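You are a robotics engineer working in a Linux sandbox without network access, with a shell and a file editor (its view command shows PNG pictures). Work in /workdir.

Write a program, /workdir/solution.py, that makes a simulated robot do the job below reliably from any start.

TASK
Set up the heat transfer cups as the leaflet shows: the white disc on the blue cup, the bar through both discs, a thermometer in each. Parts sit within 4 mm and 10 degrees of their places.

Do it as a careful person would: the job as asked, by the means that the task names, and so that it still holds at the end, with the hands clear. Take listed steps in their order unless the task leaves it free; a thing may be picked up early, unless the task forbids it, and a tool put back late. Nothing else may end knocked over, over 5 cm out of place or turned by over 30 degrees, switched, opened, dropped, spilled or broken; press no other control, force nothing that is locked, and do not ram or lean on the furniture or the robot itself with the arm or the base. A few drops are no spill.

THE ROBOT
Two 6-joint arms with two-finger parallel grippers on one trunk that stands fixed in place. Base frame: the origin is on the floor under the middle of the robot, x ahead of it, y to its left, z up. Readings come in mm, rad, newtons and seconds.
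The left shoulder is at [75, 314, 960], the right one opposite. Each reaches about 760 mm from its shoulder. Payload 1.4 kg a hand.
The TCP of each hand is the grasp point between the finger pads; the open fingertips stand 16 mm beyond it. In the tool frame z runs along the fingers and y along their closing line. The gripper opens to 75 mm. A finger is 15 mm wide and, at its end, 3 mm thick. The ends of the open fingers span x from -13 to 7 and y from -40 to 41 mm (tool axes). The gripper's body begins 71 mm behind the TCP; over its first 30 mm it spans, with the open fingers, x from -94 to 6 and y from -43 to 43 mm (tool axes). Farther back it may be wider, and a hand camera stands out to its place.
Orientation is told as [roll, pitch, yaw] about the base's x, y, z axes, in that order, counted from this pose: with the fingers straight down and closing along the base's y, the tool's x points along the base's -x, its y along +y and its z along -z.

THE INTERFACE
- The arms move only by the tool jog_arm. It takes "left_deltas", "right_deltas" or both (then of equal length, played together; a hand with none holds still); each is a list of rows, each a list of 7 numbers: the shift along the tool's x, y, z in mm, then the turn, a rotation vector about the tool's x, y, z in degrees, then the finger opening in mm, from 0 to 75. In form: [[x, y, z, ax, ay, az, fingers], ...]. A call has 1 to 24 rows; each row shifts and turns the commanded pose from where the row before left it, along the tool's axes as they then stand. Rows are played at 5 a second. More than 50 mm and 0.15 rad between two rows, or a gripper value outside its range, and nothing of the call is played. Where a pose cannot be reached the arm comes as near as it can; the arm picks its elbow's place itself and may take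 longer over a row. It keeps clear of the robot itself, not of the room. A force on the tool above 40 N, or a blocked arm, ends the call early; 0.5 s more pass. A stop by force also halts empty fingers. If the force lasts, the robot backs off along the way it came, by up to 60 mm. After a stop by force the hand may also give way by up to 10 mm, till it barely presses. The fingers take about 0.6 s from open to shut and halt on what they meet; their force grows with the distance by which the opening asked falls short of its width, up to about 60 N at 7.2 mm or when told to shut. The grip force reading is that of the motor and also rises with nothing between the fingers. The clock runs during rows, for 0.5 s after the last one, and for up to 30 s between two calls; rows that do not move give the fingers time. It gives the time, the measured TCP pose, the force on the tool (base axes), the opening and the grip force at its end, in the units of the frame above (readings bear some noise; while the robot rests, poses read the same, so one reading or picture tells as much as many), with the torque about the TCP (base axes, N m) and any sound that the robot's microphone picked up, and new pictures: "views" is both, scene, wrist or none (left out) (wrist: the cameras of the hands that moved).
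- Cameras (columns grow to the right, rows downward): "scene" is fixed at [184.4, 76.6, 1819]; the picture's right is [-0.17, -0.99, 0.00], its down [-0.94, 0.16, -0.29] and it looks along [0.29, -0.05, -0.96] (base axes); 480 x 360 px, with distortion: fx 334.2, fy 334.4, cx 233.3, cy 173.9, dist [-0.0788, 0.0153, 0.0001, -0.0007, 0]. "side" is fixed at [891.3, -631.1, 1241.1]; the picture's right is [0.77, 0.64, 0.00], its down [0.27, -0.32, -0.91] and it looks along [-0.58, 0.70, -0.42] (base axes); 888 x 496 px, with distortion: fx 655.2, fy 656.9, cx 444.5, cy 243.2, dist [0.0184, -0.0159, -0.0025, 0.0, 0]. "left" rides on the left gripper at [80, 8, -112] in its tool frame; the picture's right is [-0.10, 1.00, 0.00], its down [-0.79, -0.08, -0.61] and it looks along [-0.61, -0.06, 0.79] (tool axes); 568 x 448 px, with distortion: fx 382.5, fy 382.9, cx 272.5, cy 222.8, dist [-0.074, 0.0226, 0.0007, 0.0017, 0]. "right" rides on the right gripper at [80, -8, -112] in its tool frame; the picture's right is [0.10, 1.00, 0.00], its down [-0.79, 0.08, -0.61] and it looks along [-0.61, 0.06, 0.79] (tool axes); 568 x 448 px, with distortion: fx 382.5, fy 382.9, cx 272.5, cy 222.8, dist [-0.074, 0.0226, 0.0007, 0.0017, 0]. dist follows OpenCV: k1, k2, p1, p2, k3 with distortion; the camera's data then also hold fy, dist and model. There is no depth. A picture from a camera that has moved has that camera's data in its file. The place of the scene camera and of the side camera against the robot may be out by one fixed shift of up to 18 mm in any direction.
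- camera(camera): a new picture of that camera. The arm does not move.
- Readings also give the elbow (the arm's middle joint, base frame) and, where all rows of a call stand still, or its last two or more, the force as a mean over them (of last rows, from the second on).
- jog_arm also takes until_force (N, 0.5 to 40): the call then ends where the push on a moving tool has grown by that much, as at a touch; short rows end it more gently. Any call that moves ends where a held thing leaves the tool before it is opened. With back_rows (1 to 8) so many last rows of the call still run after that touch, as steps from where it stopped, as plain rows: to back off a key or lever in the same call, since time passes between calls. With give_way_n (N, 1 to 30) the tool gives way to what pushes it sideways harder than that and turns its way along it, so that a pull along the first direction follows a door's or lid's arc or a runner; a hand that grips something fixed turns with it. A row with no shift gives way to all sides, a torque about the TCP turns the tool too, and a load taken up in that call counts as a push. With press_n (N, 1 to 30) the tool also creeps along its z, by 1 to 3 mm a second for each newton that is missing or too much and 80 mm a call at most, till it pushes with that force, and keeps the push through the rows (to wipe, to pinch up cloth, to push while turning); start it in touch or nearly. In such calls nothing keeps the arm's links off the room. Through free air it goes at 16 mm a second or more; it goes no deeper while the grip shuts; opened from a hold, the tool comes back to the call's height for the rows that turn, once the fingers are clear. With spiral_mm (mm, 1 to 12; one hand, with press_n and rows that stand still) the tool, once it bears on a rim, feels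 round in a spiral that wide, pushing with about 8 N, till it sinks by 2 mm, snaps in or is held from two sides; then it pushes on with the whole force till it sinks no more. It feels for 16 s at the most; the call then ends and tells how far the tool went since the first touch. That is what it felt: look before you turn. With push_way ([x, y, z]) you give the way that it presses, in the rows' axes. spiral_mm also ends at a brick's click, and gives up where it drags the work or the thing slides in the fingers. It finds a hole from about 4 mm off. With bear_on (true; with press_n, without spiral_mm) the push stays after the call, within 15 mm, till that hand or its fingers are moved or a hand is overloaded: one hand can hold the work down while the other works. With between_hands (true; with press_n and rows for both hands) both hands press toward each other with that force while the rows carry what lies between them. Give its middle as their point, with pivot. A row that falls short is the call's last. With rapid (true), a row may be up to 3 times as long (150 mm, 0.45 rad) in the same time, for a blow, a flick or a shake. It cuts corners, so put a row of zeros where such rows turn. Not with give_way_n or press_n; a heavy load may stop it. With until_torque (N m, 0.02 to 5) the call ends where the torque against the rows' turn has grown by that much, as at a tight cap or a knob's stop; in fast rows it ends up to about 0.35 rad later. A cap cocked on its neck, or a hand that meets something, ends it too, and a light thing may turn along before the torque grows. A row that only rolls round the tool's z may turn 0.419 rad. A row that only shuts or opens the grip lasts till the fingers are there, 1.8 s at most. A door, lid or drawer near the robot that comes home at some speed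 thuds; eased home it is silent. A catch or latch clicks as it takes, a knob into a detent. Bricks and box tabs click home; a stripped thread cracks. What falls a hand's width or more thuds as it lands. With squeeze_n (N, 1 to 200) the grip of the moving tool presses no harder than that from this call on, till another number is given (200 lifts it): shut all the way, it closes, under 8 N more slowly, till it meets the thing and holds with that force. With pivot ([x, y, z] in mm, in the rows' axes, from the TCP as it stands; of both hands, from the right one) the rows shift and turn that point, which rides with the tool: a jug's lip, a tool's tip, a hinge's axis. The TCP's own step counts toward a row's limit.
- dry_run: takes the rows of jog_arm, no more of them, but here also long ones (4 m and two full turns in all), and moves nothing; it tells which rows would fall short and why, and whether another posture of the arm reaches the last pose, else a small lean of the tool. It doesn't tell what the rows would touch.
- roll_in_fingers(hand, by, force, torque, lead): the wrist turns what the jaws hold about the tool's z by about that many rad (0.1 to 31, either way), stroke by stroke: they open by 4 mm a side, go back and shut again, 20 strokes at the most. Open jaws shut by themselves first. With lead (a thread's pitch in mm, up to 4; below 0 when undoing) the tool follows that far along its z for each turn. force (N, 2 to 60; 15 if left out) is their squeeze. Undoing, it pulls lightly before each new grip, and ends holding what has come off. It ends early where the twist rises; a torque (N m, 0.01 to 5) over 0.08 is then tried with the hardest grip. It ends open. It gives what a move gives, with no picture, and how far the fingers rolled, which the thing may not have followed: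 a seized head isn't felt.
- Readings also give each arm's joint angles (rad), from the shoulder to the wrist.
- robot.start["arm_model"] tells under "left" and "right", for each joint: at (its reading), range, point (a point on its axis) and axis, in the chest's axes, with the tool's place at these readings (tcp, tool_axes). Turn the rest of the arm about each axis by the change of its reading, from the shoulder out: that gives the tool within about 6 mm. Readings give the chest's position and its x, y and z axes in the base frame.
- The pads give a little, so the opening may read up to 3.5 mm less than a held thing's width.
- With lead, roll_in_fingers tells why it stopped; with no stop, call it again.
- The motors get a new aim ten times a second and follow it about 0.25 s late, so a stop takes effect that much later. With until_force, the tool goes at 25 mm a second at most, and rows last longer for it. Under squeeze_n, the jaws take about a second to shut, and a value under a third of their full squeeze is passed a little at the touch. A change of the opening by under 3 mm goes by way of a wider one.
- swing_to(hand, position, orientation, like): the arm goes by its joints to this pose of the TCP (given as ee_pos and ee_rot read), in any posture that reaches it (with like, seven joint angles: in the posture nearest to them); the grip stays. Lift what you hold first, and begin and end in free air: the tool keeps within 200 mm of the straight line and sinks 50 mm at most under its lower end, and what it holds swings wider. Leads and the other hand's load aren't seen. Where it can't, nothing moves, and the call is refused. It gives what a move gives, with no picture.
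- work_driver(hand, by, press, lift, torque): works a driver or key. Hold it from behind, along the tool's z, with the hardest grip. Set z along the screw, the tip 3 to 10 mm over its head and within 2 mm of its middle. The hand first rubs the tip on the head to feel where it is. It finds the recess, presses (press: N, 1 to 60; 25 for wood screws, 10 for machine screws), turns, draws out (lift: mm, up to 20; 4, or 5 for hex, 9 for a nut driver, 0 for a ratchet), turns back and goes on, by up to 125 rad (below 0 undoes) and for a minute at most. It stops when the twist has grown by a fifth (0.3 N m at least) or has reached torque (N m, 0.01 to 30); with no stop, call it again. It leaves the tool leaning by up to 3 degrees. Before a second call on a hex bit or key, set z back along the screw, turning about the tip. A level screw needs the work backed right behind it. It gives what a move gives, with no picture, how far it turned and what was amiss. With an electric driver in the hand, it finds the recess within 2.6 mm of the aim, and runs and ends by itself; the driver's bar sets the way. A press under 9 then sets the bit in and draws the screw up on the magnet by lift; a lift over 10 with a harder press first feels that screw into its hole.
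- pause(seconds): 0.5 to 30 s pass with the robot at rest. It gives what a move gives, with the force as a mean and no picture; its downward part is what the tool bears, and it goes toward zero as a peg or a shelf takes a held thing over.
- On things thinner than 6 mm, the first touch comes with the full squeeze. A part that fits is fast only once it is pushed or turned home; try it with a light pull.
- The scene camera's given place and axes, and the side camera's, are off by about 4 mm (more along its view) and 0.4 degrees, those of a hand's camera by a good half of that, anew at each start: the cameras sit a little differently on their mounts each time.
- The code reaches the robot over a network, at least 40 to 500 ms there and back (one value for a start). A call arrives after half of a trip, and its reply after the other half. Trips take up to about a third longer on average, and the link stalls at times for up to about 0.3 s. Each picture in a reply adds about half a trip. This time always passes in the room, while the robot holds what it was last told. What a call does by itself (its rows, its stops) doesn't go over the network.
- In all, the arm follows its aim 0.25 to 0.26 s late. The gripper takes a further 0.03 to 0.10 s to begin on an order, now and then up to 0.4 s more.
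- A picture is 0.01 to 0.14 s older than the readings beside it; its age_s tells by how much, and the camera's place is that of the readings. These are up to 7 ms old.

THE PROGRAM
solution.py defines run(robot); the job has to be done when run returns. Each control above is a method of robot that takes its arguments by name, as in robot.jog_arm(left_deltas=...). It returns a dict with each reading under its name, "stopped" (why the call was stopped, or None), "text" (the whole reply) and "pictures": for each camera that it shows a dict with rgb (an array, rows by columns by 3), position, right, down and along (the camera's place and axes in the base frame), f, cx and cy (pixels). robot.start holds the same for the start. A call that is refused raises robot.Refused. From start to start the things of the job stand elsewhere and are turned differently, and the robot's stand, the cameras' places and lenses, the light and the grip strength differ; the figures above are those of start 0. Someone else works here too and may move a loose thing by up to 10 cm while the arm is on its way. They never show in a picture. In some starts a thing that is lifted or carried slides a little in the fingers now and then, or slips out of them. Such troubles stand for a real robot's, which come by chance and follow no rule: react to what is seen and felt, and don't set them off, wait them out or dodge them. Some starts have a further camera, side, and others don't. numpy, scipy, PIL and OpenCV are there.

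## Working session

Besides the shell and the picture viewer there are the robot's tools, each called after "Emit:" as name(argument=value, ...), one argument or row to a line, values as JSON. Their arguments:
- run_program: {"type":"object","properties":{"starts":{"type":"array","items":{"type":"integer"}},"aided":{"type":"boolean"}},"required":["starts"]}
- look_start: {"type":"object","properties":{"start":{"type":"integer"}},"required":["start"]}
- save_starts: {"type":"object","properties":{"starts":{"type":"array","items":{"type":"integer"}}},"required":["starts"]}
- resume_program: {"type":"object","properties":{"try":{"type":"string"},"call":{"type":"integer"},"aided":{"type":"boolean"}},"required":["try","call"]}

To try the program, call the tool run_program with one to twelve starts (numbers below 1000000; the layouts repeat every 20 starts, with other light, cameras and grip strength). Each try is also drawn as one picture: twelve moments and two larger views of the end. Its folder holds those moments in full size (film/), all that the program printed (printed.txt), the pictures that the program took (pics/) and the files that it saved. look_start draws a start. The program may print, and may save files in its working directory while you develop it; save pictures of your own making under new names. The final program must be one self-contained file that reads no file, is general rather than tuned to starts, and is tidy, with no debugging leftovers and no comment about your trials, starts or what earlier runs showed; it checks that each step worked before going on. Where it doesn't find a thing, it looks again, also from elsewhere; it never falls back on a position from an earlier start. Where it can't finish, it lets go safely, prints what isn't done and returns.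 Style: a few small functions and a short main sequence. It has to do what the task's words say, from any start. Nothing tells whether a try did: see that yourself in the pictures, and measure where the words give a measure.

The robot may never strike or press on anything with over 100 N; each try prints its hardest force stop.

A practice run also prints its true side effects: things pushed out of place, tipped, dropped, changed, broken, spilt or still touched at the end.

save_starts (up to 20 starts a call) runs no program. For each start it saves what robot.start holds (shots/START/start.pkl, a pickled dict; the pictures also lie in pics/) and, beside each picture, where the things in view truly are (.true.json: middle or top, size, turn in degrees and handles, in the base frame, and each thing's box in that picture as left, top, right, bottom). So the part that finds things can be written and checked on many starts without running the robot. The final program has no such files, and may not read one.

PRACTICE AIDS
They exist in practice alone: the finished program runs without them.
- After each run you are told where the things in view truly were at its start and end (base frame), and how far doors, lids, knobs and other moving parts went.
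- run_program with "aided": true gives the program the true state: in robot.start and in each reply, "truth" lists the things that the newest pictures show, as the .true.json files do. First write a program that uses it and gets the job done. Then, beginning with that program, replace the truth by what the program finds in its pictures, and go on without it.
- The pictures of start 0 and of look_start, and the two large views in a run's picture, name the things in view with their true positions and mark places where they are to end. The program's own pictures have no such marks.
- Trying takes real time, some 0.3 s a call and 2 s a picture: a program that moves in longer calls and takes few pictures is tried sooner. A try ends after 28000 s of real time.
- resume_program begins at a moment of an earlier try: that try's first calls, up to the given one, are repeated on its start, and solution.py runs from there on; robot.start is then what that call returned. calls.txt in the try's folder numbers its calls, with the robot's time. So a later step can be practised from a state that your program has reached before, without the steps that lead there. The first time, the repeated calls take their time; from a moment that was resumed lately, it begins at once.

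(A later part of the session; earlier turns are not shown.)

```bash
cd /workdir && cat src/d_vision.py src/e_world.py
```

```text
def solids_of(parts):
    return np.array([convex(part.corners) for part in parts if part.corners is not None])


def moved_solids(frame, solids):
    return solids @ inv(frame)


FINGER = np.array([(x, y, z) for x, thick, z in ((9, 4, 17), (-13, 4, 17), (11, 27, -56), (11, 27, -71), (-94, 12, -56), (-94, 12, -71))
                   for y in (-1, thick)], float)
FINGER_SOLIDS = [convex(FINGER * (1, sign, 1)) for sign in (1, -1)]
PALM_SOLIDS = solids_of([Box((-96, -52, -101), (10, 52, -62)), Tube((-44, 0, -200), (-44, 0, -100), 34)])


def hand_solids(opening):
    fingers = [moved_solids(pose(place=sign * opening / 2 * Y), solid) for sign, solid in zip((1, -1), FINGER_SOLIDS)]
    return np.concatenate([fingers, PALM_SOLIDS])


def hidden(points, eyes, solids):
    """Which points lie in or behind one of the solids, seen from the eye or eyes."""
    points, eyes = np.broadcast_arrays(points, eyes)
    ends, starts = (np.c_[a.reshape(-1, 3), np.ones(a.size // 3)].T for a in (points, eyes))
    out = np.zeros(ends.shape[1], bool)
    for solid in solids + (0, 0, 0, 0.6):
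        near, far = solid @ starts, solid @ ends
        maybe = ~((near > 0) & (far > 0)).any(0)
        if maybe.any():
            near, slope = near[:, maybe], (far - near)[:, maybe] + 1e-9
            out[maybe] |= np.where(slope < 0, -near / slope, 0).max(0) < np.where(slope > 0, -near / slope, 1).min(0).clip(max=1)
    return out.reshape(points.shape[:-1])


# ---------------------------------------------------------------- pictures

PAD = 200


def camera_pose(data):
    axes = np.array([data["right"], data["down"], data["along"]]).T
    return pose(Rotation.from_matrix(axes).as_matrix(), data["position"])


class Picture:
    """One camera picture with its lens and its brightness and colour gradients."""

    def __init__(self, data, camera):
        self.rgb, self.camera = np.asarray(data["rgb"], np.float32), camera
        self.size = np.array(self.rgb.shape[1::-1])
        self.focal = np.array([data["f"], data.get("fy", data["f"])])
        self.centre = np.array([data["cx"], data["cy"]])
        self.dist = np.array(data.get("dist", np.zeros(5)))
        smooth = cv2.GaussianBlur(self.rgb, (0, 0), 0.9)
        tone = smooth / np.median(smooth, axis=(0, 1)) * np.median(smooth)
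        layers = smooth.mean(2), 0.6 * (tone[..., 0] - tone[..., 2])
        self.slopes = np.dstack([cv2.Sobel(a, cv2.CV_32F, 1 - k, k) / 8 for a in layers for k in (0, 1)])
        self.noise = 0.6 + 1.5 * np.median(np.linalg.norm(self.slopes, axis=2))
        self.covered = np.zeros(self.size[::-1], bool)
        self.maps = {}

    def project(self, points):
        """Pixels of points given in the camera's frame."""
        x, y = np.moveaxis(np.clip(points[..., :2] / np.maximum(points[..., 2:], 1), -1.3, 1.3), -1, 0)
        k1, k2, p1, p2, k3 = self.dist
        r2 = x * x + y * y
        gain = 1 + r2 * (k1 + r2 * (k2 + r2 * k3)) + 2 * p1 * y + 2 * p2 * x
        return np.stack([x * gain + p2 * r2, y * gain + p1 * r2], -1) * self.focal + self.centre

    def inside(self, pixels, border=3):
        return ((pixels > border) & (pixels < self.size - 1 - border)).all(-1)

    def outline(self, edges):
        """Pixels and inward normals of edges given in the camera's frame."""
        pixels = self.project(edges[:, :3])
        along, inward = (self.project(edges[:, :3] + 0.1 * edges[:, k:k + 3]) - pixels for k in (3, 6))
        normals = unit(along[:, ::-1] * (1, -1))
        return pixels, normals * np.sign((normals * inward).sum(1, keepdims=True) + 1e-12)

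    def cover(self, solids):
        """Notes the pixels that are filled by these solids."""
        rows, columns = np.mgrid[2:self.size[1]:4, 2:self.size[0]:4]
        rays = (np.c_[columns.ravel(), rows.ravel()] - self.centre) / self.focal
        rays *= 1 - self.dist[0] * (rays ** 2).sum(1, keepdims=True)
        view = self.camera.pose()
        mask = hidden(apply(view, 2000 * np.c_[rays, np.ones(len(rays))]), view[:3, 3], solids).reshape(rows.shape)
        self.covered |= cv2.resize(mask.astype(np.uint8), tuple(self.size), interpolation=cv2.INTER_NEAREST) > 0

    def colours(self, points):
        """The colours at those of these points that are in view."""
        pixels = self.project(apply(inv(self.camera.pose()), points))
        columns, rows = np.round(pixels[self.inside(pixels)]).astype(int).T
        return self.rgb[rows, columns][~self.covered[rows, columns]]

    def response(self, slopes, normals, looks):
        """Edge strength across the normals, and its merit from 0 to 1."""
        across = slopes[..., ::2] * normals[..., :1] + slopes[..., 1::2] * normals[..., 1:]
        power, signed = slopes[..., ::2] ** 2 + slopes[..., 1::2] ** 2, looks.any(-1)
        strength = np.where(signed, (across * looks).sum(-1), np.linalg.norm(across, axis=-1))
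        power = np.where(signed, (power * looks ** 2).sum(-1), power.sum(-1))
        return strength, (strength.clip(0) ** 2 / (power + 1e-6)) ** 3 * power / (power + self.noise ** 2)

    def trace(self, pixels, normals, looks, reach):
        """For each point, the offset along its normal to the likeliest edge, and that edge's merit."""
        steps = np.arange(-reach - 0.5, reach + 0.6, 0.5)
        spots = pixels[:, None] + steps[:, None] * normals[:, None]
        tangents = normals[:, None, ::-1] * (1, -1)
        slopes = sum(cv2.remap(self.slopes, (spots + t * tangents).astype(np.float32), None, cv2.INTER_CUBIC)
                     for t in (-1.5, 0, 1.5)) / 3
        strength, merit = self.response(slopes, normals[:, None], looks[:, None])
        before, here, after = strength[:, :-2], strength[:, 1:-1], strength[:, 2:]
        offsets = steps[1:-1] + (0.25 * (before - after) / np.minimum(before - 2 * here + after, -1e-6)).clip(-0.5, 0.5)
        merit = np.where((here >= before) & (here > after), merit[:, 1:-1], 0)
        liking = merit * np.abs(here) ** 0.3 * np.exp(-(steps[1:-1] / reach) ** 2)
        best = np.arange(len(pixels)), liking.argmax(1)
        return offsets[best], merit[best]

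    def merit_map(self, look, sector):
        """Half-size map of nearby edges with this look and direction, with a wide neutral border."""
        if (look, sector) not in self.maps:
            normal = np.array([np.cos(sector * np.pi / 8), np.sin(sector * np.pi / 8)], np.float32)
            merit = self.response(self.slopes[::2, ::2], normal, np.array(look, np.float32))[1]
            merit = cv2.GaussianBlur(cv2.dilate(merit, np.ones((2, 2))), (0, 0), 0.9)
            merit -= 0.7 * cv2.blur(merit, (15, 15))
            merit[self.covered[::2, ::2]] = 0.15
            self.maps[look, sector] = np.pad(merit, PAD, constant_values=0.15)
        return self.maps[look, sector]

    def shift_scores(self, pixels, normals, looks, reach):
        """The outline's mean merit for every shift of up to twice reach pixels, in steps of two."""
        sectors = np.round(np.arctan2(normals[:, 1], normals[:, 0]) * 8 / np.pi).astype(int) % 16
        cells = np.clip(np.round(pixels / 2 + 0.5), reach - PAD, self.size // 2 + PAD - reach - 1).astype(int) + PAD
        return sum(self.merit_map(tuple(look), sector)[y - reach:y + reach + 1, x - reach:x + reach + 1]
                   for (x, y), sector, look in zip(cells, sectors, looks)) / len(cells)


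# ---------------------------------------------------------------- the estimate

class Frame:
    """A pose relative to a parent frame; its six unknown corrections are part of one Kalman state."""

    def __init__(self, world, parent, local, sigma, kind=None):
        self.parent, self.local, self.kind = parent, local, kind
        self.span = slice(len(world.cov), len(world.cov) + 6)
        world.cov = np.pad(world.cov, (0, 6))
        world.frames.append(self)
        world.loosen(self, sigma)

    def pose(self, state=None):
        local = self.local if state is None else twisted(self.local, state[self.span])
        return local if self.parent is None else self.parent.pose(state) @ local

    def twists(self, state):
        """How the frame's base-frame twist depends on the state."""
        out = np.zeros((6, len(state))) if self.parent is None else self.parent.twists(state)
        out[:, self.span] = adjoint(self.pose(state))
        return out

    def correct(self, state):
        self.local = twisted(self.local, state[self.span])

    def solids(self, state=None):
        return moved_solids(self.pose(state), SOLIDS[self.kind])

    def root(self):
        return self.parent.root() if self.parent is not None and self.parent.kind else self

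    def point(self, local=(0, 0, 0)):
        return apply(self.pose(), np.array([local], float))[0]


class Hand(Frame):
    """A hand, whose corrections are offsets of its arm's joint readings."""

    def __init__(self, world, side, sigma):
        super().__init__(world, None, None, sigma)
        self.side, self.joints, self.offsets, self.opening = side, np.zeros(6), np.zeros(6), 75.0

    def angles(self, state=None):
        return self.joints + self.offsets + (0 if state is None else state[self.span])

    def pose(self, state=None):
        return forward(self.side, self.angles(state))

    def twists(self, state):
        out = np.zeros((6, len(state)))
        out[:, self.span] = joint_twists(self.side, self.angles(state))
        return out

    def correct(self, state):
        self.offsets = self.offsets + state[self.span]

    def solids(self, state=None):
        return arm_solids(self.side, self.angles(state), self.opening)


SOLIDS = {kind: solids_of(parts) for kind, parts in SHAPES.items()}
MIDDLES = {kind: parts[0].corners.mean(0) * Z for kind, parts in SHAPES.items()}
HEIGHTS = {kind: max(part.corners[:, 2].max() for part in parts if part.corners is not None) for kind, parts in SHAPES.items()}
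PIXEL_NOISE = 0.8


def split_like(rows, parts):
    return np.split(rows, np.cumsum([len(part) for part in parts])[:-1])


class Match:
    """The edges of some things fitted to a picture; each thing may stray a little from the state, as models are not exact."""

    def __init__(self, world, picture, things, state=None):
        self.world, self.picture, self.things = world, picture, list(things)
        self.state = np.zeros(len(world.cov)) if state is None else state
        self.strays, self.surprise = np.zeros((len(things), 6)), 0.0
        self.scores, self.counts = np.zeros((2, len(things)))
        self.relate()
        self.leeway = block_diag(*map(self.stray_doubt, self.things, self.relatives))

    def relate(self):
        camera, places = self.picture.camera, [thing.pose(self.state) for thing in self.things]
        view, twists = inv(camera.pose(self.state)), camera.twists(self.state)
        self.relatives = [twisted(view @ place, stray) for place, stray in zip(places, self.strays)]
        self.link = np.vstack([adjoint(inv(place)) @ (thing.twists(self.state) - twists) for thing, place in zip(self.things, places)])

    @staticmethod
    def stray_doubt(thing, relative):
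        middle = MIDDLES[thing.kind]
        root = np.c_[adjoint(pose(place=middle)) * spread(0.15, 0.25), np.r_[0.004 * (inv(relative)[:3, 3] - middle), 0, 0, 0]]
        return root @ root.T

    def prior(self):
        return self.link @ self.world.cov @ self.link.T + self.leeway

    def visible_edges(self, spacing=4.0, past_hand=False):
        """For each thing, the edges that the camera can see, in the thing's frame."""
        hand, edges = self.picture.camera.parent, []
        solids = [self.world.solids([hand, *self.things], self.state) @ self.picture.camera.pose(self.state)]
        if hand is not None and not past_hand:
            solids.append(hand_solids(hand.opening) @ self.picture.camera.local)
        for thing, relative in zip(self.things, self.relatives):
            eye = inv(relative)[:3, 3]
            step = spacing * np.linalg.norm(eye - MIDDLES[thing.kind]) / self.picture.focal[0]
            edges.append(np.vstack([rows for part in SHAPES[thing.kind] for rows in part.edges(eye, step)]))
            solids.append(moved_solids(relative, SOLIDS[thing.kind]))
        points = np.vstack([apply(relative, rows[:, :3]) for relative, rows in zip(self.relatives, edges)])
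        shown = (points[:, 2] > 30) & self.picture.inside(self.picture.project(points), -60 if past_hand else 3)
        shown[shown] = ~hidden(points[shown], np.zeros(3), np.concatenate(solids))
        return [rows[keep] for rows, keep in zip(edges, split_like(shown, edges))]

    def outline(self, edges, twists=None):
        relatives = self.relatives if twists is None else map(twisted, self.relatives, twists.reshape(-1, 6))
        return self.picture.outline(np.vstack([moved_edges(relative, rows) for relative, rows in zip(relatives, edges)]))

    def sensitivity(self, edges, pixels, normals):
        """Pixels moved along the normals for each part of each thing's twist."""
        moves = [self.outline(edges, np.tile(0.1 * axis, len(edges)))[0] - pixels for axis in np.eye(6)[:3]]
        rates = 10 * np.stack([(move * normals).sum(1) for move in moves], 1)
        rates = np.hstack([rates, np.cross(np.vstack(edges)[:, :3], rates)])
        return block_diag(*split_like(rates, edges))

    def solve(self, rates, offsets, weights, scale):
        """One robust Gauss-Newton step against the prior."""
        prior, wanted, misses = self.prior(), offsets + rates @ (self.link @ self.state + self.strays.ravel()), offsets
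        for _ in range(4):
            weighted = rates.T * weights / (1 + (misses / scale) ** 2) ** 2
            self.information = weighted @ rates
            pull = np.linalg.solve(np.eye(len(prior)) + self.information @ prior, weighted @ wanted)
            misses = wanted - rates @ prior @ pull
        self.state, self.strays = self.world.cov @ self.link.T @ pull, (self.leeway @ pull).reshape(-1, 6)
        self.surprise = pull @ prior @ pull
        self.relate()

    def refine(self, reaches=(5, 4, 3, 2, 2)):
        for reach in reaches:
            edges = self.visible_edges()
            self.counts, self.scores = np.array([len(rows) for rows in edges]), np.zeros(len(edges))
            if self.counts.sum() < 12:
                break
            pixels, normals = self.outline(edges)
            offsets, merit = self.picture.trace(pixels, normals, np.vstack(edges)[:, 9:], reach)
            self.scores = np.array([part.sum() for part in split_like(merit / (1 + (offsets / 1.2) ** 4), edges)])
            dev("fit", self, edges, pixels, normals, offsets, merit)
            self.solve(self.sensitivity(edges, pixels, normals), offsets, merit / PIXEL_NOISE ** 2, 0.6 * reach)
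        return self

    def guesses(self, rng):
        """The best few fits among poses drawn from the prior and shifted over the picture."""
        edges = self.visible_edges(6.0, past_hand=True)
        count = sum(map(len, edges))
        if count < 8:
            return []
        edges = [rows[::count // 130 + 1] for rows in edges]
        draws = rng.multivariate_normal(np.zeros(len(self.link)), self.prior(), 40, method="eigh") * np.r_[0, np.full(39, 1.3)][:, None]
        outlines = [self.outline(edges, draw) for draw in draws]
        middles = np.array([pixels.mean(0) for pixels, _ in outlines])
        if np.std([pixels for pixels, _ in outlines], axis=0).max() < 1.8:
            return []
        scatter = np.cov((middles - middles[0]).T) + 9 * np.eye(2)
        reach = int(np.clip(1.5 * np.sqrt(scatter.diagonal().max()), 4, PAD / 2 - 1))
        grid = 2.0 * np.moveaxis(np.mgrid[-reach:reach + 1, -reach:reach + 1][::-1], 0, -1)
        penalty = 0.01 * ((grid @ inv(scatter)) * grid).sum(-1)
        scores = np.array([self.picture.shift_scores(pixels - middle + middles[0], normals, np.vstack(edges)[:, 9:], reach)
                           for (pixels, normals), middle in zip(outlines, middles)]) - penalty
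        found = []
        for _ in range(4):
            best, row, column = np.unravel_index(scores.argmax(), scores.shape)
            scores[:, max(row - 2, 0):row + 3, max(column - 2, 0):column + 3] = -1
            target = outlines[best][0] - middles[best] + middles[0] + grid[row, column]
            guess = Match(self.world, self.picture, self.things)
            for _ in range(2):
                pixels, normals = guess.outline(edges)
                guess.solve(guess.sensitivity(edges, pixels, normals), ((target - pixels) * normals).sum(1), 0.3, 1e4)
            found.append(guess.refine())
        return found

    def worth(self):
        return self.scores.sum() / (self.counts.sum() + 15) - 0.004 * self.surprise / len(self.things) ** 0.5

    def seen(self):
        """The things that fit, if the whole does."""
        fits = zip(self.things, self.scores / (self.counts + 12))
        return [thing for thing, share in fits if share > 0.36] if self.worth() > 0.33 and self.counts.sum() > 25 else []


class World:
    """Where hands, cameras and things are, with one covariance for all of them."""

    def __init__(self):
        self.frames, self.cov = [], np.zeros((0, 0))
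        self.rng = np.random.default_rng(0)

    def solids(self, but=(), state=None):
        frames = [frame for frame in self.frames if (frame.kind or isinstance(frame, Hand)) and frame not in but]
        return np.concatenate([STAND_SOLIDS] + [frame.solids(state) for frame in frames])

    def loosen(self, frame, sigma, axes=np.eye(4)):
        """Adds doubt to a frame's pose; sigma holds in the given axes of that frame."""
        root = adjoint(axes) * sigma
        self.cov[frame.span, frame.span] += root @ root.T

    def settle(self, frame, parent, place, sigma, axes=np.eye(4)):
        """Gives a frame a new parent and pose and forgets what was known of it."""
        frame.parent, frame.local = parent, place if parent is None else inv(parent.pose()) @ place
        self.cov[frame.span], self.cov[:, frame.span] = 0, 0
        self.loosen(frame, sigma, axes)

    def turn(self, frame, angle):
        """Turns a frame about its own z."""
        change = upright(0, 0, 0, angle)
        frame.local = frame.local @ change
        self.cov[frame.span] = adjoint(inv(change)) @ self.cov[frame.span]
        self.cov[:, frame.span] = self.cov[:, frame.span] @ adjoint(inv(change)).T

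    def doubt(self, frame, other, point):
        """How unsure it is where a frame lies sideways against another, at a point of the other."""
        state = np.zeros(len(self.cov))
        link = adjoint(pose(place=-other.point(point)))[:2] @ (frame.twists(state) - other.twists(state))
        return np.sqrt(np.linalg.eigvalsh(link @ self.cov @ link.T).max())

    def family(self, root):
        return [frame for frame in self.frames if frame.kind and frame.root() is root]

    def search(self, picture, things):
        start = Match(self, picture, things)
        return max(start.guesses(self.rng) + [start.refine()], key=Match.worth)

    def accept(self, match):
        cross = self.cov @ match.link.T
        gain = np.linalg.solve(np.eye(len(match.link)) + match.information @ match.prior(), match.information)
        self.cov = self.cov - cross @ gain @ cross.T
        self.cov = (self.cov + self.cov.T) / 2
        for frame in self.frames:
            frame.correct(match.state)
        dev("match", match)

    def see(self, picture, things):
        """Fits things to a picture as one group, then those that are left over singly; gives those that fit."""
        match = self.search(picture, things)
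        seen = match.seen()
        if seen:
            self.accept(match if seen == things else Match(self, picture, seen, match.state).refine((2, 2)))
        else:
            dev("miss", match)
        return seen + [thing for thing in things if len(things) > 1 and thing not in seen and self.see(picture, [thing])]
```

```bash
cd /workdir && cat src/f_survey.py src/g_room.py src/h_arm.py
```

```text
# ---------------------------------------------------------------- finding things by colour

def ring(radius, height, count=12):
    return radius * circle(Z, count + 0.5, 2 * np.pi) + height * Z


def patch(xs, ys, height):
    return np.array([(x, y, height) for x in xs for y in ys], float)


def border(half_x, half_y, height):
    return np.vstack([patch(np.linspace(-0.8, 0.8, 5) * half_x, (-half_y, half_y), height),
                      patch((-half_x, half_x), np.linspace(-0.7, 0.7, 4) * half_y, height)])


def leaflet_face(xs, shares):
    return np.array([(x, -96 + 190 * share, 265 * share) for x in xs for share in shares])


# Ranges of log brightness and of log red over blue, both against the table top.
TONES = {"table": (-0.4, 0.18, -0.12, 0.15), "wood": (-0.45, 0.5, 0.6, 1.3), "white": (0.3, 2, -0.15, 0.3),
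         "black": (-5, -0.85, -0.35, 0.3), "blue": (-1.2, 0.2, -4, -0.45), "rim": (0.1, 1, -0.35, -0.02),
         "pale": (0.15, 2, -0.02, 0.3), "shade": (-1.6, -0.3, -0.4, 0.3), "dim": (-1.6, 0, -0.6, 0.3)}
# For each kind: the turn after which it looks the same again, and groups of points with their tone.
COLOURS = {
    "leaflet": (2 * np.pi, [(leaflet_face(np.linspace(-195, 195, 9), (0.03, 0.45, 0.85)), "white"),
                            (leaflet_face((-203, 203), np.linspace(0.1, 0.95, 6)), "white"),
                            (patch(np.linspace(-200, 200, 9), [-112], 0), "table"),
                            (leaflet_face((-226, 226), np.linspace(0.05, 0.6, 5)), "table")]),
    "holder": (np.pi, [(border(102, 40, 25), "wood"), (patch((-12, 0, 12), (-20, 20), 25), "wood"), (border(124, 62, 10), "table")]),
    "stand": (np.pi, [(border(56, 22, 30), "wood"), (patch((-22, -11, 0, 11, 22), (-5, 5), 125), "white"),
                      (border(76, 42, 15), "table")]),
    "block": (np.pi, [(border(22, 49, 45), "wood"), (patch([0], (-12, 0, 12), 45), "wood"), (border(46, 73, 25), "table")]),
    "blue cup": (0, [(ring(23, 70), "blue"), (ring(19, 25), "blue"), (ring(8, 75), "dim"), (ring(46, 40), "table")]),
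    "white disc": (0, [(ring(22, 20), "white"), (ring(40, 15), "table")]),
    "black disc": (0, [(ring(22, 20), "black"), (ring(8, 20), "black"), (ring(42, 15), "table")]),
    "sleeve": (0, [(ring(27.5, 60), "rim"), (ring(15, 60), "shade"), (ring(48, 35), "table")]),
    "white cup": (0, [(ring(22.5, 75), "pale"), (ring(9, 75), "dim"), (ring(46, 40), "table")]),
}
ENOUGH = {"blue cup": 0.7, "sleeve": 1.09, "white cup": 1.05, "white disc": 1.1}
CELL = 2.5
AREA = np.arange(40, 1100, CELL), np.arange(-800, 850, CELL)


class Plan:
    """A picture seen as maps of the table top, one for each height and tone."""

    def __init__(self, picture):
        self.picture, self.layers, self.maps = picture, {}, {}
        rgb = np.log(cv2.GaussianBlur(picture.rgb, (0, 0), 0.5) + 6)
        self.tones = np.dstack([rgb.mean(2), rgb[..., 0] - rgb[..., 2]])
        self.tones[picture.covered] = np.nan
        middle = self.layer(0)[70:260, 150:500].reshape(-1, 2)
        counts, *bins = np.histogram2d(*middle[np.isfinite(middle[:, 0])].T, (np.arange(4, 5.6, 0.04), np.arange(-0.5, 0.5, 0.02)))
        peak = np.unravel_index(cv2.GaussianBlur(counts, (0, 0), 1.5).argmax(), counts.shape)
        self.table = np.array([edges[i:i + 2].mean() for edges, i in zip(bins, peak)], np.float32)

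    def layer(self, height):
        if height not in self.layers:
            grid = np.stack(np.broadcast_arrays(AREA[0][::4, None], AREA[1][::4], TABLE + height), -1)
            pixels = self.picture.project(apply(inv(self.picture.camera.pose()), grid)).astype(np.float32)
            pixels = cv2.warpAffine(pixels, 4.0 * np.eye(2, 3), (len(AREA[1]), len(AREA[0])), borderMode=cv2.BORDER_REPLICATE)
            self.layers[height] = cv2.remap(self.tones, pixels, None, cv2.INTER_LINEAR, borderValue=(np.nan,) * 4)
        return self.layers[height]

    def tone_map(self, tone, height):
        if (tone, height) not in self.maps:
            values, limits = np.moveaxis(self.layer(height) - self.table, 2, 0), np.reshape(TONES[tone], (2, 2)).tolist()
            outside = sum(((v - v.clip(*limit)) / soft) ** 2 for v, limit, soft in zip(values, limits, (0.12, 0.08)))
            self.maps[tone, height] = np.pad(np.nan_to_num(np.exp(-outside), nan=0.35), 120, constant_values=0.35)
        return self.maps[tone, height]

    def scores(self, groups, turn):
        rows, columns, total = len(AREA[0]), len(AREA[1]), 1.0
        for points, tone in groups:
            cells = np.round(points @ turn.T / (CELL, CELL, 5)).astype(int) + (120, 120, 0)
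            fit = sum(self.tone_map(tone, 5 * z)[x:x + rows, y:y + columns] for x, y, z in cells) / len(cells)
            total = total * (0.1 + 0.9 * fit)
        return total ** (1 / len(groups))

    def candidates(self, kind, count=5):
        """The best places for a kind of thing, as (score, pose)."""
        period, groups = COLOURS[kind]
        yaws = np.arange(0, period or 0.01, 6 * DEG)
        best, which = 0.0, 0
        for i, yaw in enumerate(yaws):
            score = self.scores(groups, about(Z, yaw))
            best, which = np.maximum(best, score), np.where(score > best, i, which)
        found = []
        for _ in range(count):
            x, y = np.unravel_index(best.argmax(), best.shape)
            found.append((best[x, y], upright(AREA[0][x], AREA[1][y], TABLE, yaws[which[x, y]])))
            best[max(x - 18, 0):x + 19, max(y - 18, 0):y + 19] = 0
        return found


NOWHERE = upright(0, 0, -3000)


def standing(shift, turn):
    """The doubt about a thing that stands flat."""
    return spread((shift, shift, 0.3), (0.1, 0.1, turn))


def spot(world, picture, thing):
    """Looks for a thing all over a picture, by its colours and then its edges."""
    sigma, trials = standing(60, 10 if COLOURS[thing.kind][0] else 0), []
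    former = thing.local
    world.settle(thing, None, former, sigma)
    others = world.solids()
    for score, place in Plan(picture).candidates(thing.kind):
        if score > 0.45 and distance(place[:3, 3] + 10 * Z, others) > 15:
            thing.local = place = place @ upright(0, 0, 0, np.pi * (COLOURS[thing.kind][0] == np.pi and place[:, 0] @ former[:, 0] < 0))
            match = Match(world, picture, world.family(thing)).refine((4, 3, 2, 2))
            trials.append((score + 0.6 * match.worth(), place, match))
            dev("trial", thing, score, match)
    score, place, match = max(trials, key=lambda trial: trial[0], default=(0, NOWHERE, None))
    found = score > ENOUGH.get(thing.kind, 1.0)
    thing.local = place if found else former
    if found:
        world.accept(match)
        world.loosen(thing, sigma / 25)
        picture.cover(thing.solids())
    return found


# ---------------------------------------------------------------- the room that an arm needs

# Balls that fill an arm, as link, x, y, z and radius; those of a finger are counted from its pad.
ARM_BALLS = np.array([(1, 0, 0, 150, 36), (1, 0, 0, 205, 38), (1, 0, 0, 264, 48)]
                     + [(2, x, 0, 60, 42) for x in (0, 60, 120, 180, 245)]
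                     + [(3, 35, 0, 15, 42), (3, 74, 0, 55, 48), (4, 10, 0, 0, 42), (6, 45, 0, -120, 13)])
CAMERA_BALLS = {"left": (6, 89, 9, -124, 19), "right": (6, 89, -9, -124, 19)}
PALM_BALLS = np.array([(6, -44, 0, -120, 40)] + [(6, x, y, -84, 25) for x in (-74, -44, -14) for y in (-32, 0, 32)])
FINGER_BALLS = np.array([(6, -9, 2, 12, 4), (6, 3, 2, 12, 4), (6, -8, 3, 1, 7), (6, 2, 3, 1, 7), (6, -6, 6, -15, 14),
                         (6, -10, 10, -36, 19), (6, -35, 8, -48, 18), (6, -8, 12, -60, 19), (6, -55, 8, -60, 17), (6, -82, 6, -62, 14)])
STAND_SOLIDS = solids_of([Box((-140, -435, 780), (166, 435, 858)), Tube((-60, 0, 850), (-60, 0, 1800), 35)]
                         + [Tube(base - 110 * Z, base + 35 * Z, 45) for base in BASES.values()])
BALL_FACES = unit(np.array([n for n in np.indices((3, 3, 3)).reshape(3, -1).T - 1.0 if 1 <= n @ n <= 2]))


def skin(parts):
    """Points spread over the outside of a thing."""
    halves = [np.split(part.corners, 2) for part in parts if part.corners is not None]
    return np.vstack([np.linspace(low, high, 2 + int(np.linalg.norm(high[0] - low[0]) / 30))[:, ::1 + len(low) // 8].reshape(-1, 3)
                      for low, high in halves])


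def balls_of(side, opening, load=()):
    """The balls of a whole arm; load: points of what it holds, in the tool's frame."""
    fingers = [(FINGER_BALLS + (0, 0, opening / 2, 0, 0)) * (1, 1, sign, 1, 1) for sign in (1, -1)]
    return np.vstack([ARM_BALLS, CAMERA_BALLS[side], PALM_BALLS, *fingers] + [(6, *point, 0) for point in load])


def ball_centres(side, angles, balls):
    frames = np.stack(links(side, angles), -3)[..., balls[:, 0].astype(int), :3, :]
    return np.einsum("...bij,bj->...bi", frames[..., :3], balls[:, 1:4]) + frames[..., 3]


def arm_solids(side, angles, opening):
    balls = np.vstack([ARM_BALLS, CAMERA_BALLS[side]])
    reach = ball_centres(side, angles, balls) @ BALL_FACES.T + balls[:, 4:]
    planes = np.dstack([np.broadcast_to(BALL_FACES, reach.shape + (3,)), -reach])
    return np.concatenate([moved_solids(forward(side, angles), hand_solids(opening)), planes])


def distance(points, solids):
    """How far points are at least from the nearest of the solids."""
    columns = np.c_[points.reshape(-1, 3), np.ones(points.size // 3)].T.astype(np.float32)
    gaps = np.full(columns.shape[1], 1e3, np.float32)
    for solid in solids.astype(np.float32):
        np.minimum(gaps, (solid @ columns).max(0), out=gaps)
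    return gaps.reshape(points.shape[:-1])


def clearance(side, angles, balls, solids):
    """The least gap between the arm and the table or the solids, for each posture."""
    centres = ball_centres(side, angles, balls)
    return (np.minimum(distance(centres, solids), centres[..., 2] - TABLE) - balls[:, 4]).min(-1)


def short_of(value, enough, scale):
    return (np.maximum(enough - value, 0) / scale) ** 2


def strain(angles):
    """A cost that grows near the joints' limits and is infinite beyond them."""
    room, elbow = slack(angles), np.nan_to_num(angles[..., 2])
    cost = short_of(room, 0.4, 0.2) + short_of(room, 0.16, 0.04) + short_of(elbow, 1, 0.4) + short_of(-elbow, -2.3, 0.2)
    return np.where(room > 0.04, cost, np.inf)


def bent_paths(start, goal, bends, count):
    """Joint paths with two arches added to the straight one; they are slow at both ends."""
    share = (1 - np.cos(np.linspace(0, np.pi, count)))[:, None] / 2
    arch = np.sin(np.pi * share) ** 0.8
    return start + share * (goal - start) + arch * ((1 - share) * bends[..., None, 0, :] + share * bends[..., None, 1, :])


def find_path(side, start, goal, balls, solids, rng):
    """A short joint path that keeps well clear, by narrowing down random arches."""
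    mean, sigma = np.zeros((2, 6)), np.array([0.25, 0.35, 0.35, 0.35, 0.25, 0.25]) * np.ones((2, 1))
    least = min(20, clearance(side, np.array([start, goal]), balls, solids).min()) - 4
    best, margin = mean, min(0.06, slack(start), slack(goal)) - 1e-6
    for turn in range(12):
        bends = np.concatenate([[best], mean + sigma * rng.normal(size=(50 if turn else 0, 2, 6))])
        paths = bent_paths(start, goal, bends, 22)
        gaps = clearance(side, paths, balls, solids)
        steps = np.linalg.norm(np.diff(paths, axis=1) * (400, 450, 350, 200, 200, 100), axis=2)
        squeeze = short_of(gaps, 45, 12) + 50 * np.maximum(margin - slack(paths), 0)
        costs = (steps * (1 + squeeze[:, 1:] + squeeze[:, :-1])).sum(1) + 200 * np.maximum(least + 3 - gaps, 0).sum(1)
        order = costs.argsort()
        best = bends[order[0]]
        if turn:
            mean, sigma = bends[order[:8]].mean(0), 0.4 * sigma + 0.6 * bends[order[:8]].std(0)
        path = bent_paths(start, goal, best, 60)
        if clearance(side, path, balls, solids).min() >= (least if turn > 2 else 40) and slack(path).min() >= margin:
            return bent_paths(start, goal, best, 4 + int(steps[order[0]].sum() / 22))[1:]
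    raise Trouble("no free way for the %s arm" % side)


# ---------------------------------------------------------------- moving an arm

FRICTION = np.array([0.22, 1.25, 0.85, 0.58, 0.5, 0.58]) * DEG
JITTER = np.array([0.08, 0.12, 0.15, 0.13, 0.15, 0.15]) * DEG
JOINT_SETS = np.indices((2,) * 6).reshape(6, -1).T[1:]
PARKING = {side: inverse(side, pose(hand_turn(sign * 80 * DEG, 15 * DEG), (110, sign * 585, 1040))) for side, sign in zip(SIDES, (1, -1))}


class Arm(Hand):
    """Moves an arm by its joints and learns how far each trails its command in either direction."""

    def __init__(self, world, robot, side):
        super().__init__(world, side, np.full(6, 2.2 * DEG))
        self.world, self.robot, self.reply = world, robot, robot.start
        self.joints = self.command = read_joints(robot.start, side)
        self.lags, self.grip, self.load = np.array([-FRICTION, FRICTION]), 75.0, None
        mount = inv(self.pose()) @ camera_pose(robot.start["pictures"][side])
        self.camera = Frame(world, self, mount, spread(1.7, 0.25))

    def read(self, reply):
        joints = read_joints(reply, self.side)
        travel = np.abs(joints - self.joints)
        drift = 0.12 * np.linalg.norm(travel) + 0.003 * np.minimum(travel / DEG, 1)
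        self.world.loosen(self, np.sqrt(drift) * DEG)
        self.reply, self.joints, self.opening = reply, joints, max(reply[self.side + "_opening"], 0)

    def play(self, commands=(), rest=3, **options):
        """Sends joint commands as rows, followed by rows that stand still."""
        stops = np.array([self.command, *commands])
        steps = inv(forward(self.side, stops[:-1])) @ forward(self.side, stops[1:]) if len(commands) else []
        counts = [1 + int(max(np.linalg.norm(step[:3, 3]) / 44, np.linalg.norm(rotvec(step)) / 0.125)) for step in steps]
        aims = np.vstack([stops[:1]] + [np.linspace(a, b, n + 1)[1:] for a, b, n in zip(stops, stops[1:], counts)] + [stops[-1:]] * rest)
        for first in range(0, len(aims) - 1, 24):
            tools = forward(self.side, aims[first:first + 25])
            steps = inv(tools[:-1]) @ tools[1:]
            rows = np.c_[steps[:, :3, 3], rotvec(steps) / DEG, np.full(len(steps), self.grip)]
            self.read(self.robot.jog_arm(**{self.side + "_deltas": rows.tolist()}, **options))
            self.command = aims[first + len(rows)]
            if self.reply["stopped"] or "as far as the arm can" in self.reply["text"]:
                self.command = self.joints
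                raise Trouble("the %s arm stopped: %s" % (self.side, self.reply["stopped"] or "out of reach"))

    def follow(self, path, rest=3, free=True):
        """Follows true joint angles, leading each joint by its friction; free: nothing is touched."""
        lag, at, way, commands = self.command - self.joints, self.joints, np.zeros(6), []
        for goal in np.array(path) - self.offsets:
            moves = np.abs(goal - at) > 0.07 * DEG
            way, at = np.where(moves, np.sign(goal - at), way), np.where(moves, goal, at)
            lag = np.where(moves, np.where(way > 0, self.lags[1], self.lags[0]), lag)
            commands.append(at + lag)
        self.play(commands, rest)
        if free:
            error = np.abs(way) * np.clip(at - self.joints, -DEG, DEG)
            self.lags = self.lags + error * np.where([way < 0, way > 0], 0.6, 0.3)

    def glide(self, goal, step=10, rest=3, free=True):
        """Moves the tool along a straight line."""
        offset = inv(self.pose()) @ goal
        count = 2 + int(max(np.linalg.norm(offset[:3, 3]), 250 * np.linalg.norm(rotvec(offset))) / step)
        path = inverse(self.side, between(self.pose(), goal, count))
        if slack(path - self.offsets).min() < 0.025:
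            raise Trouble("a place is out of the %s arm's reach" % self.side)
        self.follow(path, rest, free)

    def rates(self, frame):
        """The twist that each joint gives to a frame on the tool, in that frame's axes."""
        return adjoint(inv(self.pose() @ frame)) @ joint_twists(self.side, self.angles())

    def trim(self, goal, frame, weights, tolerance, tries):
        """Corrects the pose of a frame on the tool; as joints stick and slip, as few as possible are turned.

        An error along the shoulder's own arc counts little. Gives the number of corrections."""
        for count in range(tries):
            offset, rates = inv(self.pose() @ frame) @ goal, self.rates(frame)
            arc, upward = unit(weights * rates[:, 1]), np.where(rates[2] < -20, -1, 1)
            metric = (np.eye(6) - 0.72 * np.outer(arc, arc)) * weights
            rates, miss = metric @ rates, metric @ np.r_[offset[:3, 3], rotvec(offset)]
            dev("trim", self, miss)
            if np.linalg.norm(miss) < tolerance:
                return count
            sets = rates * JOINT_SETS[:, None]
            turns = np.linalg.solve(sets.swapaxes(1, 2) @ sets + 150 * np.eye(6), (miss @ sets)[..., None])[..., 0]
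            best = np.argmin(((turns @ rates.T - miss) ** 2).sum(1) + 0.6 * ((sets * JITTER) ** 2).sum((1, 2)))
            end, run_up = self.angles() + turns[best], 0.6 * DEG * upward * JOINT_SETS[best]
            self.follow([end + run_up, end + run_up, end + run_up / 2, end], rest=1)
        return tries

    def relax(self):
        """Commands each joint to where it is, so that it neither pushes nor is about to slip."""
        self.play([self.joints + self.lags.mean(0)], rest=0)

    def balls(self):
        load = apply(self.load.local, skin(SHAPES[self.load.kind])) if self.load else ()
        return balls_of(self.side, self.opening, load)

    def travel(self, goal):
        """Goes round all obstacles to these joint angles."""
        solids = self.world.solids(but=[self, self.load])
        self.follow(find_path(self.side, self.angles(), goal, self.balls(), solids, self.world.rng), rest=4)

    def park(self):
        if np.abs(self.angles() - PARKING[self.side]).max() > 0.2:
            self.travel(PARKING[self.side])

    def fingers(self, opening, squeeze=30):
        self.grip = float(min(opening, 75))
        self.play(rest=6, squeeze_n=squeeze)

    def picture(self):
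        self.play(rest=1, views="wrist")
        picture = Picture(self.reply["pictures"][self.side], self.camera)
        picture.cover(moved_solids(self.pose(), hand_solids(self.opening)))
        return picture
```

```bash
cd /workdir && cat src/i_look.py src/j_plan.py
```

```text
# ---------------------------------------------------------------- looking

SIGHT = np.array([-0.47, 0, 0.883])
VIEWS = np.array([(azimuth * DEG, dip * DEG, scale) for azimuth in range(0, 360, 12) for dip in (15, 27, 39, 51, 63, 75)
                  for scale in (1, 1.2, 1.5, 1.9, 2.3)])
SWEEP = [(450, 250), (450, -250), (300, 0), (600, 0), (280, 420), (280, -380), (620, 380), (650, -330), (480, 560), (480, -540)]

KIT = ("leaflet", "holder", "stand", "block", "blue cup", "white disc", "black disc", "sleeve", "sleeve", "white cup",
       "bar", "thermometer", "thermometer")
PLAY = {"bar": spread((0.7, 0.7, 0.3), (1.5, 0.2, 0.7)), "thermometer": spread((0.6, 0.6, 0.4), (1.8, 1.8, 0))}


class Seat:
    """Where a part goes: depth mm down openings, each a thing and a point on it; facing: a frame and a turn."""

    def __init__(self, openings, depth, facing=None):
        self.openings, self.depth, self.facing, self.spin = openings, depth, facing, 0.0
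        self.base = openings[0][0]

    def pose(self, height=0.0):
        points = np.array([thing.point(point) for thing, point in self.openings])
        along = points[-1] - points[0]
        yaw = yaw_of(self.facing[0].pose()) + self.facing[1] if self.facing else np.arctan2(along[1], along[0])
        return upright(*points.mean(0) + (height - self.depth) * Z, yaw + self.spin)


class Bench:
    """The robot and what it knows of the kit."""

    def __init__(self, robot):
        self.robot, self.world = robot, World()
        self.arms = [Arm(self.world, robot, side) for side in SIDES]
        self.scene = Frame(self.world, None, camera_pose(robot.start["pictures"]["scene"]), spread(9, 0.4))
        self.table = Frame(self.world, None, upright(0, 0, TABLE), np.zeros(6))
        self.things = [Frame(self.world, None, NOWHERE, np.zeros(6), kind) for kind in KIT]
        self.holder, stand, block = self.find("holder", "stand", "block")
        self.racks = [Seat([(stand, (x, 0, HEIGHTS["stand"])) for x in (-LEG, LEG)], HEIGHTS["stand"] - RACK_FLOOR)]
        self.racks += [Seat([(block, (0, y, HEIGHTS["block"]))], HEIGHTS["block"] - RACK_FLOOR) for y in (BLOCK_HOLE, -BLOCK_HOLE)]
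        self.seats = dict(zip(self.find("bar", "thermometer"), self.racks))
        self.missing, self.turned, self.places = set(self.things) - set(self.seats), set(), []
        self.reseat()

    def find(self, *kinds):
        return [thing for kind in kinds for thing in self.things if thing.kind == kind]

    def other(self, arm):
        return self.arms[1 - self.arms.index(arm)]

    def nearest_arm(self, point):
        return min(self.arms, key=lambda arm: np.linalg.norm(point - BASES[arm.side]))

    def around(self, point, radius):
        return [thing for thing in self.things if thing.kind != "leaflet" and np.linalg.norm((thing.point() - point)[:2]) < radius]

    def reseat(self):
        """Takes each seated part to be somewhere within its play again, as any touch may shift it."""
        self.world.loosen(self.holder, standing(0.3, 0.1))
        for part, seat in self.seats.items():
            place = upright(*seat.pose()[:3, 3], yaw_of(part.pose() if seat.facing else seat.pose()))
            play = PLAY.get(part.kind, spread((0.6, 0.6, 0.15), (0.3, 0.3, 2 * bool(seat.facing))))
            self.world.settle(part, seat.base, place, play, pose(place=0.7 * seat.depth * Z))


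def vantage(bench, arm, points, span, dip, past=(), cost=lambda azimuth: 0, solids=None):
    """Joint angles from which the hand camera sees the points, about span mm off and dip steep; None if there are none."""
    azimuths, dips, scales = VIEWS.T
    turns = hand_turn(azimuths, np.arccos(-SIGHT[0]) - dips)
    eyes = np.mean(points, axis=0) - span * scales[:, None] * (turns @ SIGHT)
    angles = inverse(arm.side, pose(turns, eyes - turns @ arm.camera.local[:3, 3]))
    costs = strain(angles - arm.offsets) + ((dips - dip) / (22 * DEG)) ** 2 + 3 * (scales - 1) + cost(azimuths)
    fit = np.isfinite(costs)
    angles, eyes, costs = angles[fit], eyes[fit], costs[fit]
    gaps = clearance(arm.side, angles, arm.balls(), bench.world.solids(but=[arm]) if solids is None else solids)
    costs += np.where(gaps > 24, short_of(gaps, 55, 15), np.inf) + 0.3 * np.abs(angles - arm.angles()).sum(1)
    costs += 12 * hidden(np.array(points), eyes[:, None], bench.world.solids(but=[arm, *past])).mean(1)
    return angles[costs.argmin()] if np.isfinite(costs).any() else None


def bearing(arm, point):
    """The direction in which a hand's camera sees a point."""
    sight = point - arm.camera.point()
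    return np.arctan2(sight[1], sight[0])


def unlike(bearings):
    """A cost for looking again from one of these directions."""
    return lambda azimuth: sum(4 * np.cos((azimuth - old) / 2) ** 16 for old in bearings)


def find_slot(bench, picture, disc):
    """Turns a disc's model until its slot and hole lie on those in the picture."""
    relative = inv(picture.camera.pose()) @ disc.pose()
    edges = np.vstack([rows for part in SHAPES[disc.kind][2:] for rows in part.edges(1000 * Z, 2.0)])
    angles, scores = np.arange(0, 360, 6) * DEG, []
    for angle in angles:
        pixels, normals = picture.outline(moved_edges(relative @ upright(0, 0, 0, angle), edges))
        inner, outer = (cv2.remap(picture.rgb, (pixels + k * normals)[None].astype(np.float32), None, cv2.INTER_LINEAR) for k in (2, -2))
        scores.append(np.tanh(np.log((outer.sum(2) + 9) / (inner.sum(2) + 9)) / 0.25).mean())
    best, scores = np.argmax(scores), np.array(scores)
    rival = scores[np.abs(wrap(angles - angles[best])) > 35 * DEG].max()
    dev("slot", disc, angles[best], scores[best], rival)
    if scores[best] < rival + 0.04:
        return False
    if disc not in bench.turned or abs(wrap(angles[best])) > 10 * DEG:
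        bench.world.turn(disc, angles[best])
        bench.world.loosen(disc, spread(0, (0, 0, 5)))
        bench.turned.add(disc)
    return True


def look(bench, arm, things):
    """Fits things to a new picture of a hand's camera, and notes those that are gone; gives the picture and those that fit."""
    world, picture, seen = bench.world, arm.picture(), []
    dev("before", bench, picture, things)
    for root in sorted({thing.root() for thing in things}, key=bench.things.index):
        found = world.see(picture, world.family(root))
        if found:
            bench.missing.discard(root)
        elif root.parent is None and len(Match(world, picture, [root]).visible_edges()[0]) > 70:
            bench.missing.add(root)
            dev("missing", root.kind)
        if found and "disc" in root.kind and root.parent is None:
            found = world.see(picture, found) if find_slot(bench, picture, root) else []
        seen += found
    dev("picture", bench, picture)
    return picture, seen


def inspect(bench, arm, thing, cost=lambda azimuth: 0):
    """Takes a hand to see a thing and its neighbours."""
    height = HEIGHTS[thing.kind]
    points = [thing.point(share * height * Z) for share in (0.3, 0.6, 1)]
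    bench.other(arm).park()
    view = vantage(bench, arm, points, 210 + 0.5 * height, (35 if height > 100 else 55) * DEG, [thing, thing.parent], cost)
    if view is None:
        raise Trouble("the %s hand finds no place from which to see the %s" % (arm.side, thing.kind))
    arm.travel(view)
    return look(bench, arm, bench.around(thing.point(), 170))


def survey(bench):
    """Finds the missing things with the scene camera and, failing that, with the hands' cameras."""
    if not bench.missing:
        return
    for arm in bench.arms:
        arm.park()
    things = [thing for thing in bench.things if thing in bench.missing]
    for thing in things:
        thing.parent, thing.local = None, NOWHERE @ upright(0, 0, 0, yaw_of(thing.pose()))
    picture = Picture(bench.robot.camera(camera="scene")["pictures"]["scene"], bench.scene)
    for place in SWEEP + [None]:
        picture.cover(bench.world.solids(but=[picture.camera.parent]))
        bench.missing -= {thing for thing in things if thing in bench.missing and spot(bench.world, picture, thing)}
        dev("picture", bench, picture)
        if not bench.missing.intersection(things):
            return
        if place:
            point = bench.table.point((*place, 0))
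            arm = bench.nearest_arm(point)
            bench.other(arm).park()
            view = vantage(bench, arm, [point], 420, 60 * DEG)
            if view is not None:
                arm.travel(view)
                picture = look(bench, arm, bench.around(point, 250))[0]
    raise Trouble("the %s is nowhere to be seen" % " and the ".join(thing.kind for thing in bench.missing))


def locate(bench, thing, arm=None):
    """Sees a thing from near by; where it is not found, it is looked for anew."""
    tried = []
    for _ in range(5):
        bench.reseat()
        hand = arm or bench.nearest_arm(thing.point())
        picture, seen = inspect(bench, hand, thing, unlike(tried))
        if thing in seen and not bench.missing:
            return picture
        tried.append(bearing(hand, thing.point()))
        if len(tried) % 2 == 0 and thing.root() not in seen:
            bench.missing.add(thing.root())
        survey(bench)
    raise Trouble("the %s is not recognised" % thing.kind)


def read_label(bench):
    """Sees the holder with both hands, and turns its model so that the red label is at -y."""
    holder, votes = bench.holder, []
    faces = [np.array([(x, y, 13) for x in np.linspace(-100, 100, 41)]) for y in (-49, 49)]
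    for arm in 2 * bench.arms:
        picture, seen = inspect(bench, arm, holder, lambda azimuth: (1 + len(votes)) * np.cos(azimuth - yaw_of(holder.pose())) ** 2)
        if holder not in seen:
            picture = locate(bench, holder, arm)
        eye = (inv(holder.pose()) @ arm.camera.pose())[:3, 3]
        points = apply(holder.pose(), faces[int(eye[1] > 0)])
        colours = picture.colours(points[~hidden(points, arm.camera.point(), bench.world.solids(but=[arm, holder]))])
        plain = len(colours) > 8 and abs(eye[1]) > 49 + 0.15 * np.linalg.norm(eye)
        red = plain and np.mean(colours[:, 0] > 2.4 * colours[:, 1]) > 0.25
        dev("label", eye, colours)
        votes.append(plain * (1 + red) * (1 if red == (eye[1] < 0) else -1))
        if len(votes) > 1 and sum(votes):
            return bench.world.turn(holder, np.pi * (sum(votes) < 0))
    raise Trouble("the holder's label cannot be read")


# ---------------------------------------------------------------- choosing a grip

# For each part: the height at which it is held, how deep in the fingers, and the least and most opening with it.
HOLDS = {"sleeve": (48, 2, 55, 64), "white cup": (68, 10, 44, 53), "blue cup": (68, 10, 44, 53), "white disc": (15, 10, 52.5, 62),
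         "black disc": (15, 10, 52.5, 62), "bar": (119, 4, 17, 30), "thermometer": (184, 2, 3.5, 11)}
YAWS, PITCHES = np.arange(0, 360, 6) * DEG, np.r_[-48:0:8, 0:90:4] * DEG
BAR_LEANS = np.array([(pitch, roll) for pitch in range(-48, 49, 8) for roll in range(-60, 61, 6)]) * DEG
STANDOFF, HOVER = 45, 22


def grips(kind):
    """The ways to hold a part, as tool poses in its frame and their costs; the second axis runs round it."""
    height, depth = HOLDS[kind][:2]
    if kind == "bar":
        yaws, (pitches, rolls) = np.array([0, np.pi]), BAR_LEANS.T[..., None]
        costs = (pitches / 0.6) ** 2 + (rolls / 0.5) ** 2
    else:
        yaws, pitches, rolls = YAWS, PITCHES[:, None], 0.0
        costs = ((pitches - 0.28) / 0.5) ** 2
    return pose(hand_turn(yaws, pitches, rolls), height * Z) @ pose(place=(3, 0, -depth)), costs + 0 * yaws


def open_width(kind):
    return min(75, HOLDS[kind][3] + 22)


def effort(bench, arm, part, place, tools, rise):
    """The cost of each way to hold a part at a place, to rise with it and to leave it."""
    tools = place @ tools
    angles = inverse(arm.side, np.array([tools, tools @ pose(place=-STANDOFF * Z), shifted(tools, rise * Z)]))
    costs = strain(angles - arm.offsets).max(0)
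    fit = np.isfinite(costs)
    own = moved_solids(place, SOLIDS[part.kind][:2 if part.kind == "bar" else 0])
    balls, solids = balls_of(arm.side, open_width(part.kind)), np.concatenate([bench.world.solids(but=[part, *bench.arms]), own])
    tips = balls[:, 4] < 15
    gaps = np.minimum(clearance(arm.side, angles[:, fit], balls[~tips], solids), 4 * clearance(arm.side, angles[:, fit], balls[tips], solids)).min(0)
    costs[fit] += np.where(gaps > -2, short_of(gaps, 24, 10) + short_of(gaps, 9, 2), np.inf)
    return costs


def rise_of(part):
    """How far a part is lifted to come clear of what it stands in."""
    rim = part.parent.point(HEIGHTS[part.parent.kind] * Z)[2] if part.parent else TABLE
    return 25 + max(rim - part.point()[2], 10)


def seat_effort(bench, arm, part, seat, tools):
    seat.spin = 0.0
    return effort(bench, arm, part, seat.pose(), tools, seat.depth + HOVER + 5)


def stops_for(bench, part):
    """Empty places where a part can stand for a while."""
    if part.kind in PLAY:
        holes = [Seat([(disc, HOLE)], CUP_FLOOR) for disc in bench.seats if "disc" in disc.kind]
        stops = bench.racks[:1] if part.kind == "bar" else bench.racks[1:] + holes
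        return [stop for stop in stops if all(thing.kind != part.kind for thing in bench.around(stop.pose()[:3, 3], 12) if thing in bench.seats)]
    pairs = np.array(bench.places)[bench.world.rng.integers(len(bench.places), size=(300, 2))]
    spots = pairs[:, 0] + bench.world.rng.random((300, 1)) * (pairs[:, 1] - pairs[:, 0])
    gaps = np.min([distance(spots + height * Z, bench.world.solids(but=[part, *bench.arms])) for height in (15, 90)], axis=0)
    spots = sorted(spots[gaps > 62], key=lambda point: np.linalg.norm(point[:2] - (380, 0)))
    return [Seat([(bench.table, (x, y, 0))], 0) for x, y, _ in spots[:60:6]]


def plan_move(bench, part, seat, spurned):
    """The arm and grip that take a part to its seat, or else to a stop on the way: (arm, grip, seat)."""
    tools, costs = grips(part.kind)
    taking = {arm: costs + effort(bench, arm, part, part.pose(), tools, rise_of(part)) for arm in bench.arms}
    for arm, approach in spurned:
        taking[arm] += 6 * np.maximum((part.pose() @ tools)[..., :3, 2] @ approach, 0) ** 30
    spun = (lambda cost: cost) if seat.facing else (lambda cost: cost.min(1, keepdims=True))
    seating = {arm: spun(seat_effort(bench, arm, part, seat, tools)) for arm in bench.arms}
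    options = [(taking[arm] + seating[arm], arm, seat, 0) for arm in bench.arms]
    for stop in stops_for(bench, part) if min(option[0].min() for option in options) > 6 else ():
        there = {arm: seat_effort(bench, arm, part, stop, tools) for arm in bench.arms}
        for steps in range(0, len(YAWS), 2) if seat.facing else [0]:
            turned = {arm: np.roll(there[arm], -steps, 1) for arm in bench.arms}
            onward = min((costs + turned[arm] + seating[arm]).min() for arm in bench.arms)
            options += [(taking[arm] + spun(turned[arm]) + onward + 5, arm, stop, steps) for arm in bench.arms]
    total, arm, target, steps = min(options, key=lambda option: option[0].min())
    if not np.isfinite(total.min()):
        raise Trouble("the %s is out of reach" % part.kind)
    if seat.facing and target is not seat:
        target.facing = bench.table, YAWS[steps]
    grip = tools[np.unravel_index(total.argmin(), total.shape)]
    dev("plan", part, arm, grip, total.min(), target is seat)
    return arm, grip, target


def choose_spin(bench, arm, part, seat):
    """Picks the turn about the upright in which a held part is best put down; gives its cost."""
    spins = np.radians([0] if seat.facing else [0, 180] if part.kind == "bar" else range(0, 360, 5))
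    tools = upright(0, 0, 0, spins) @ inv(part.local)
    costs = seat_effort(bench, arm, part, seat, tools)
    costs += np.nan_to_num(inverse(arm.side, seat.pose() @ tools)[:, 4:] ** 2).sum(1)
    seat.spin = spins[costs.argmin()]
    return costs.min()
```

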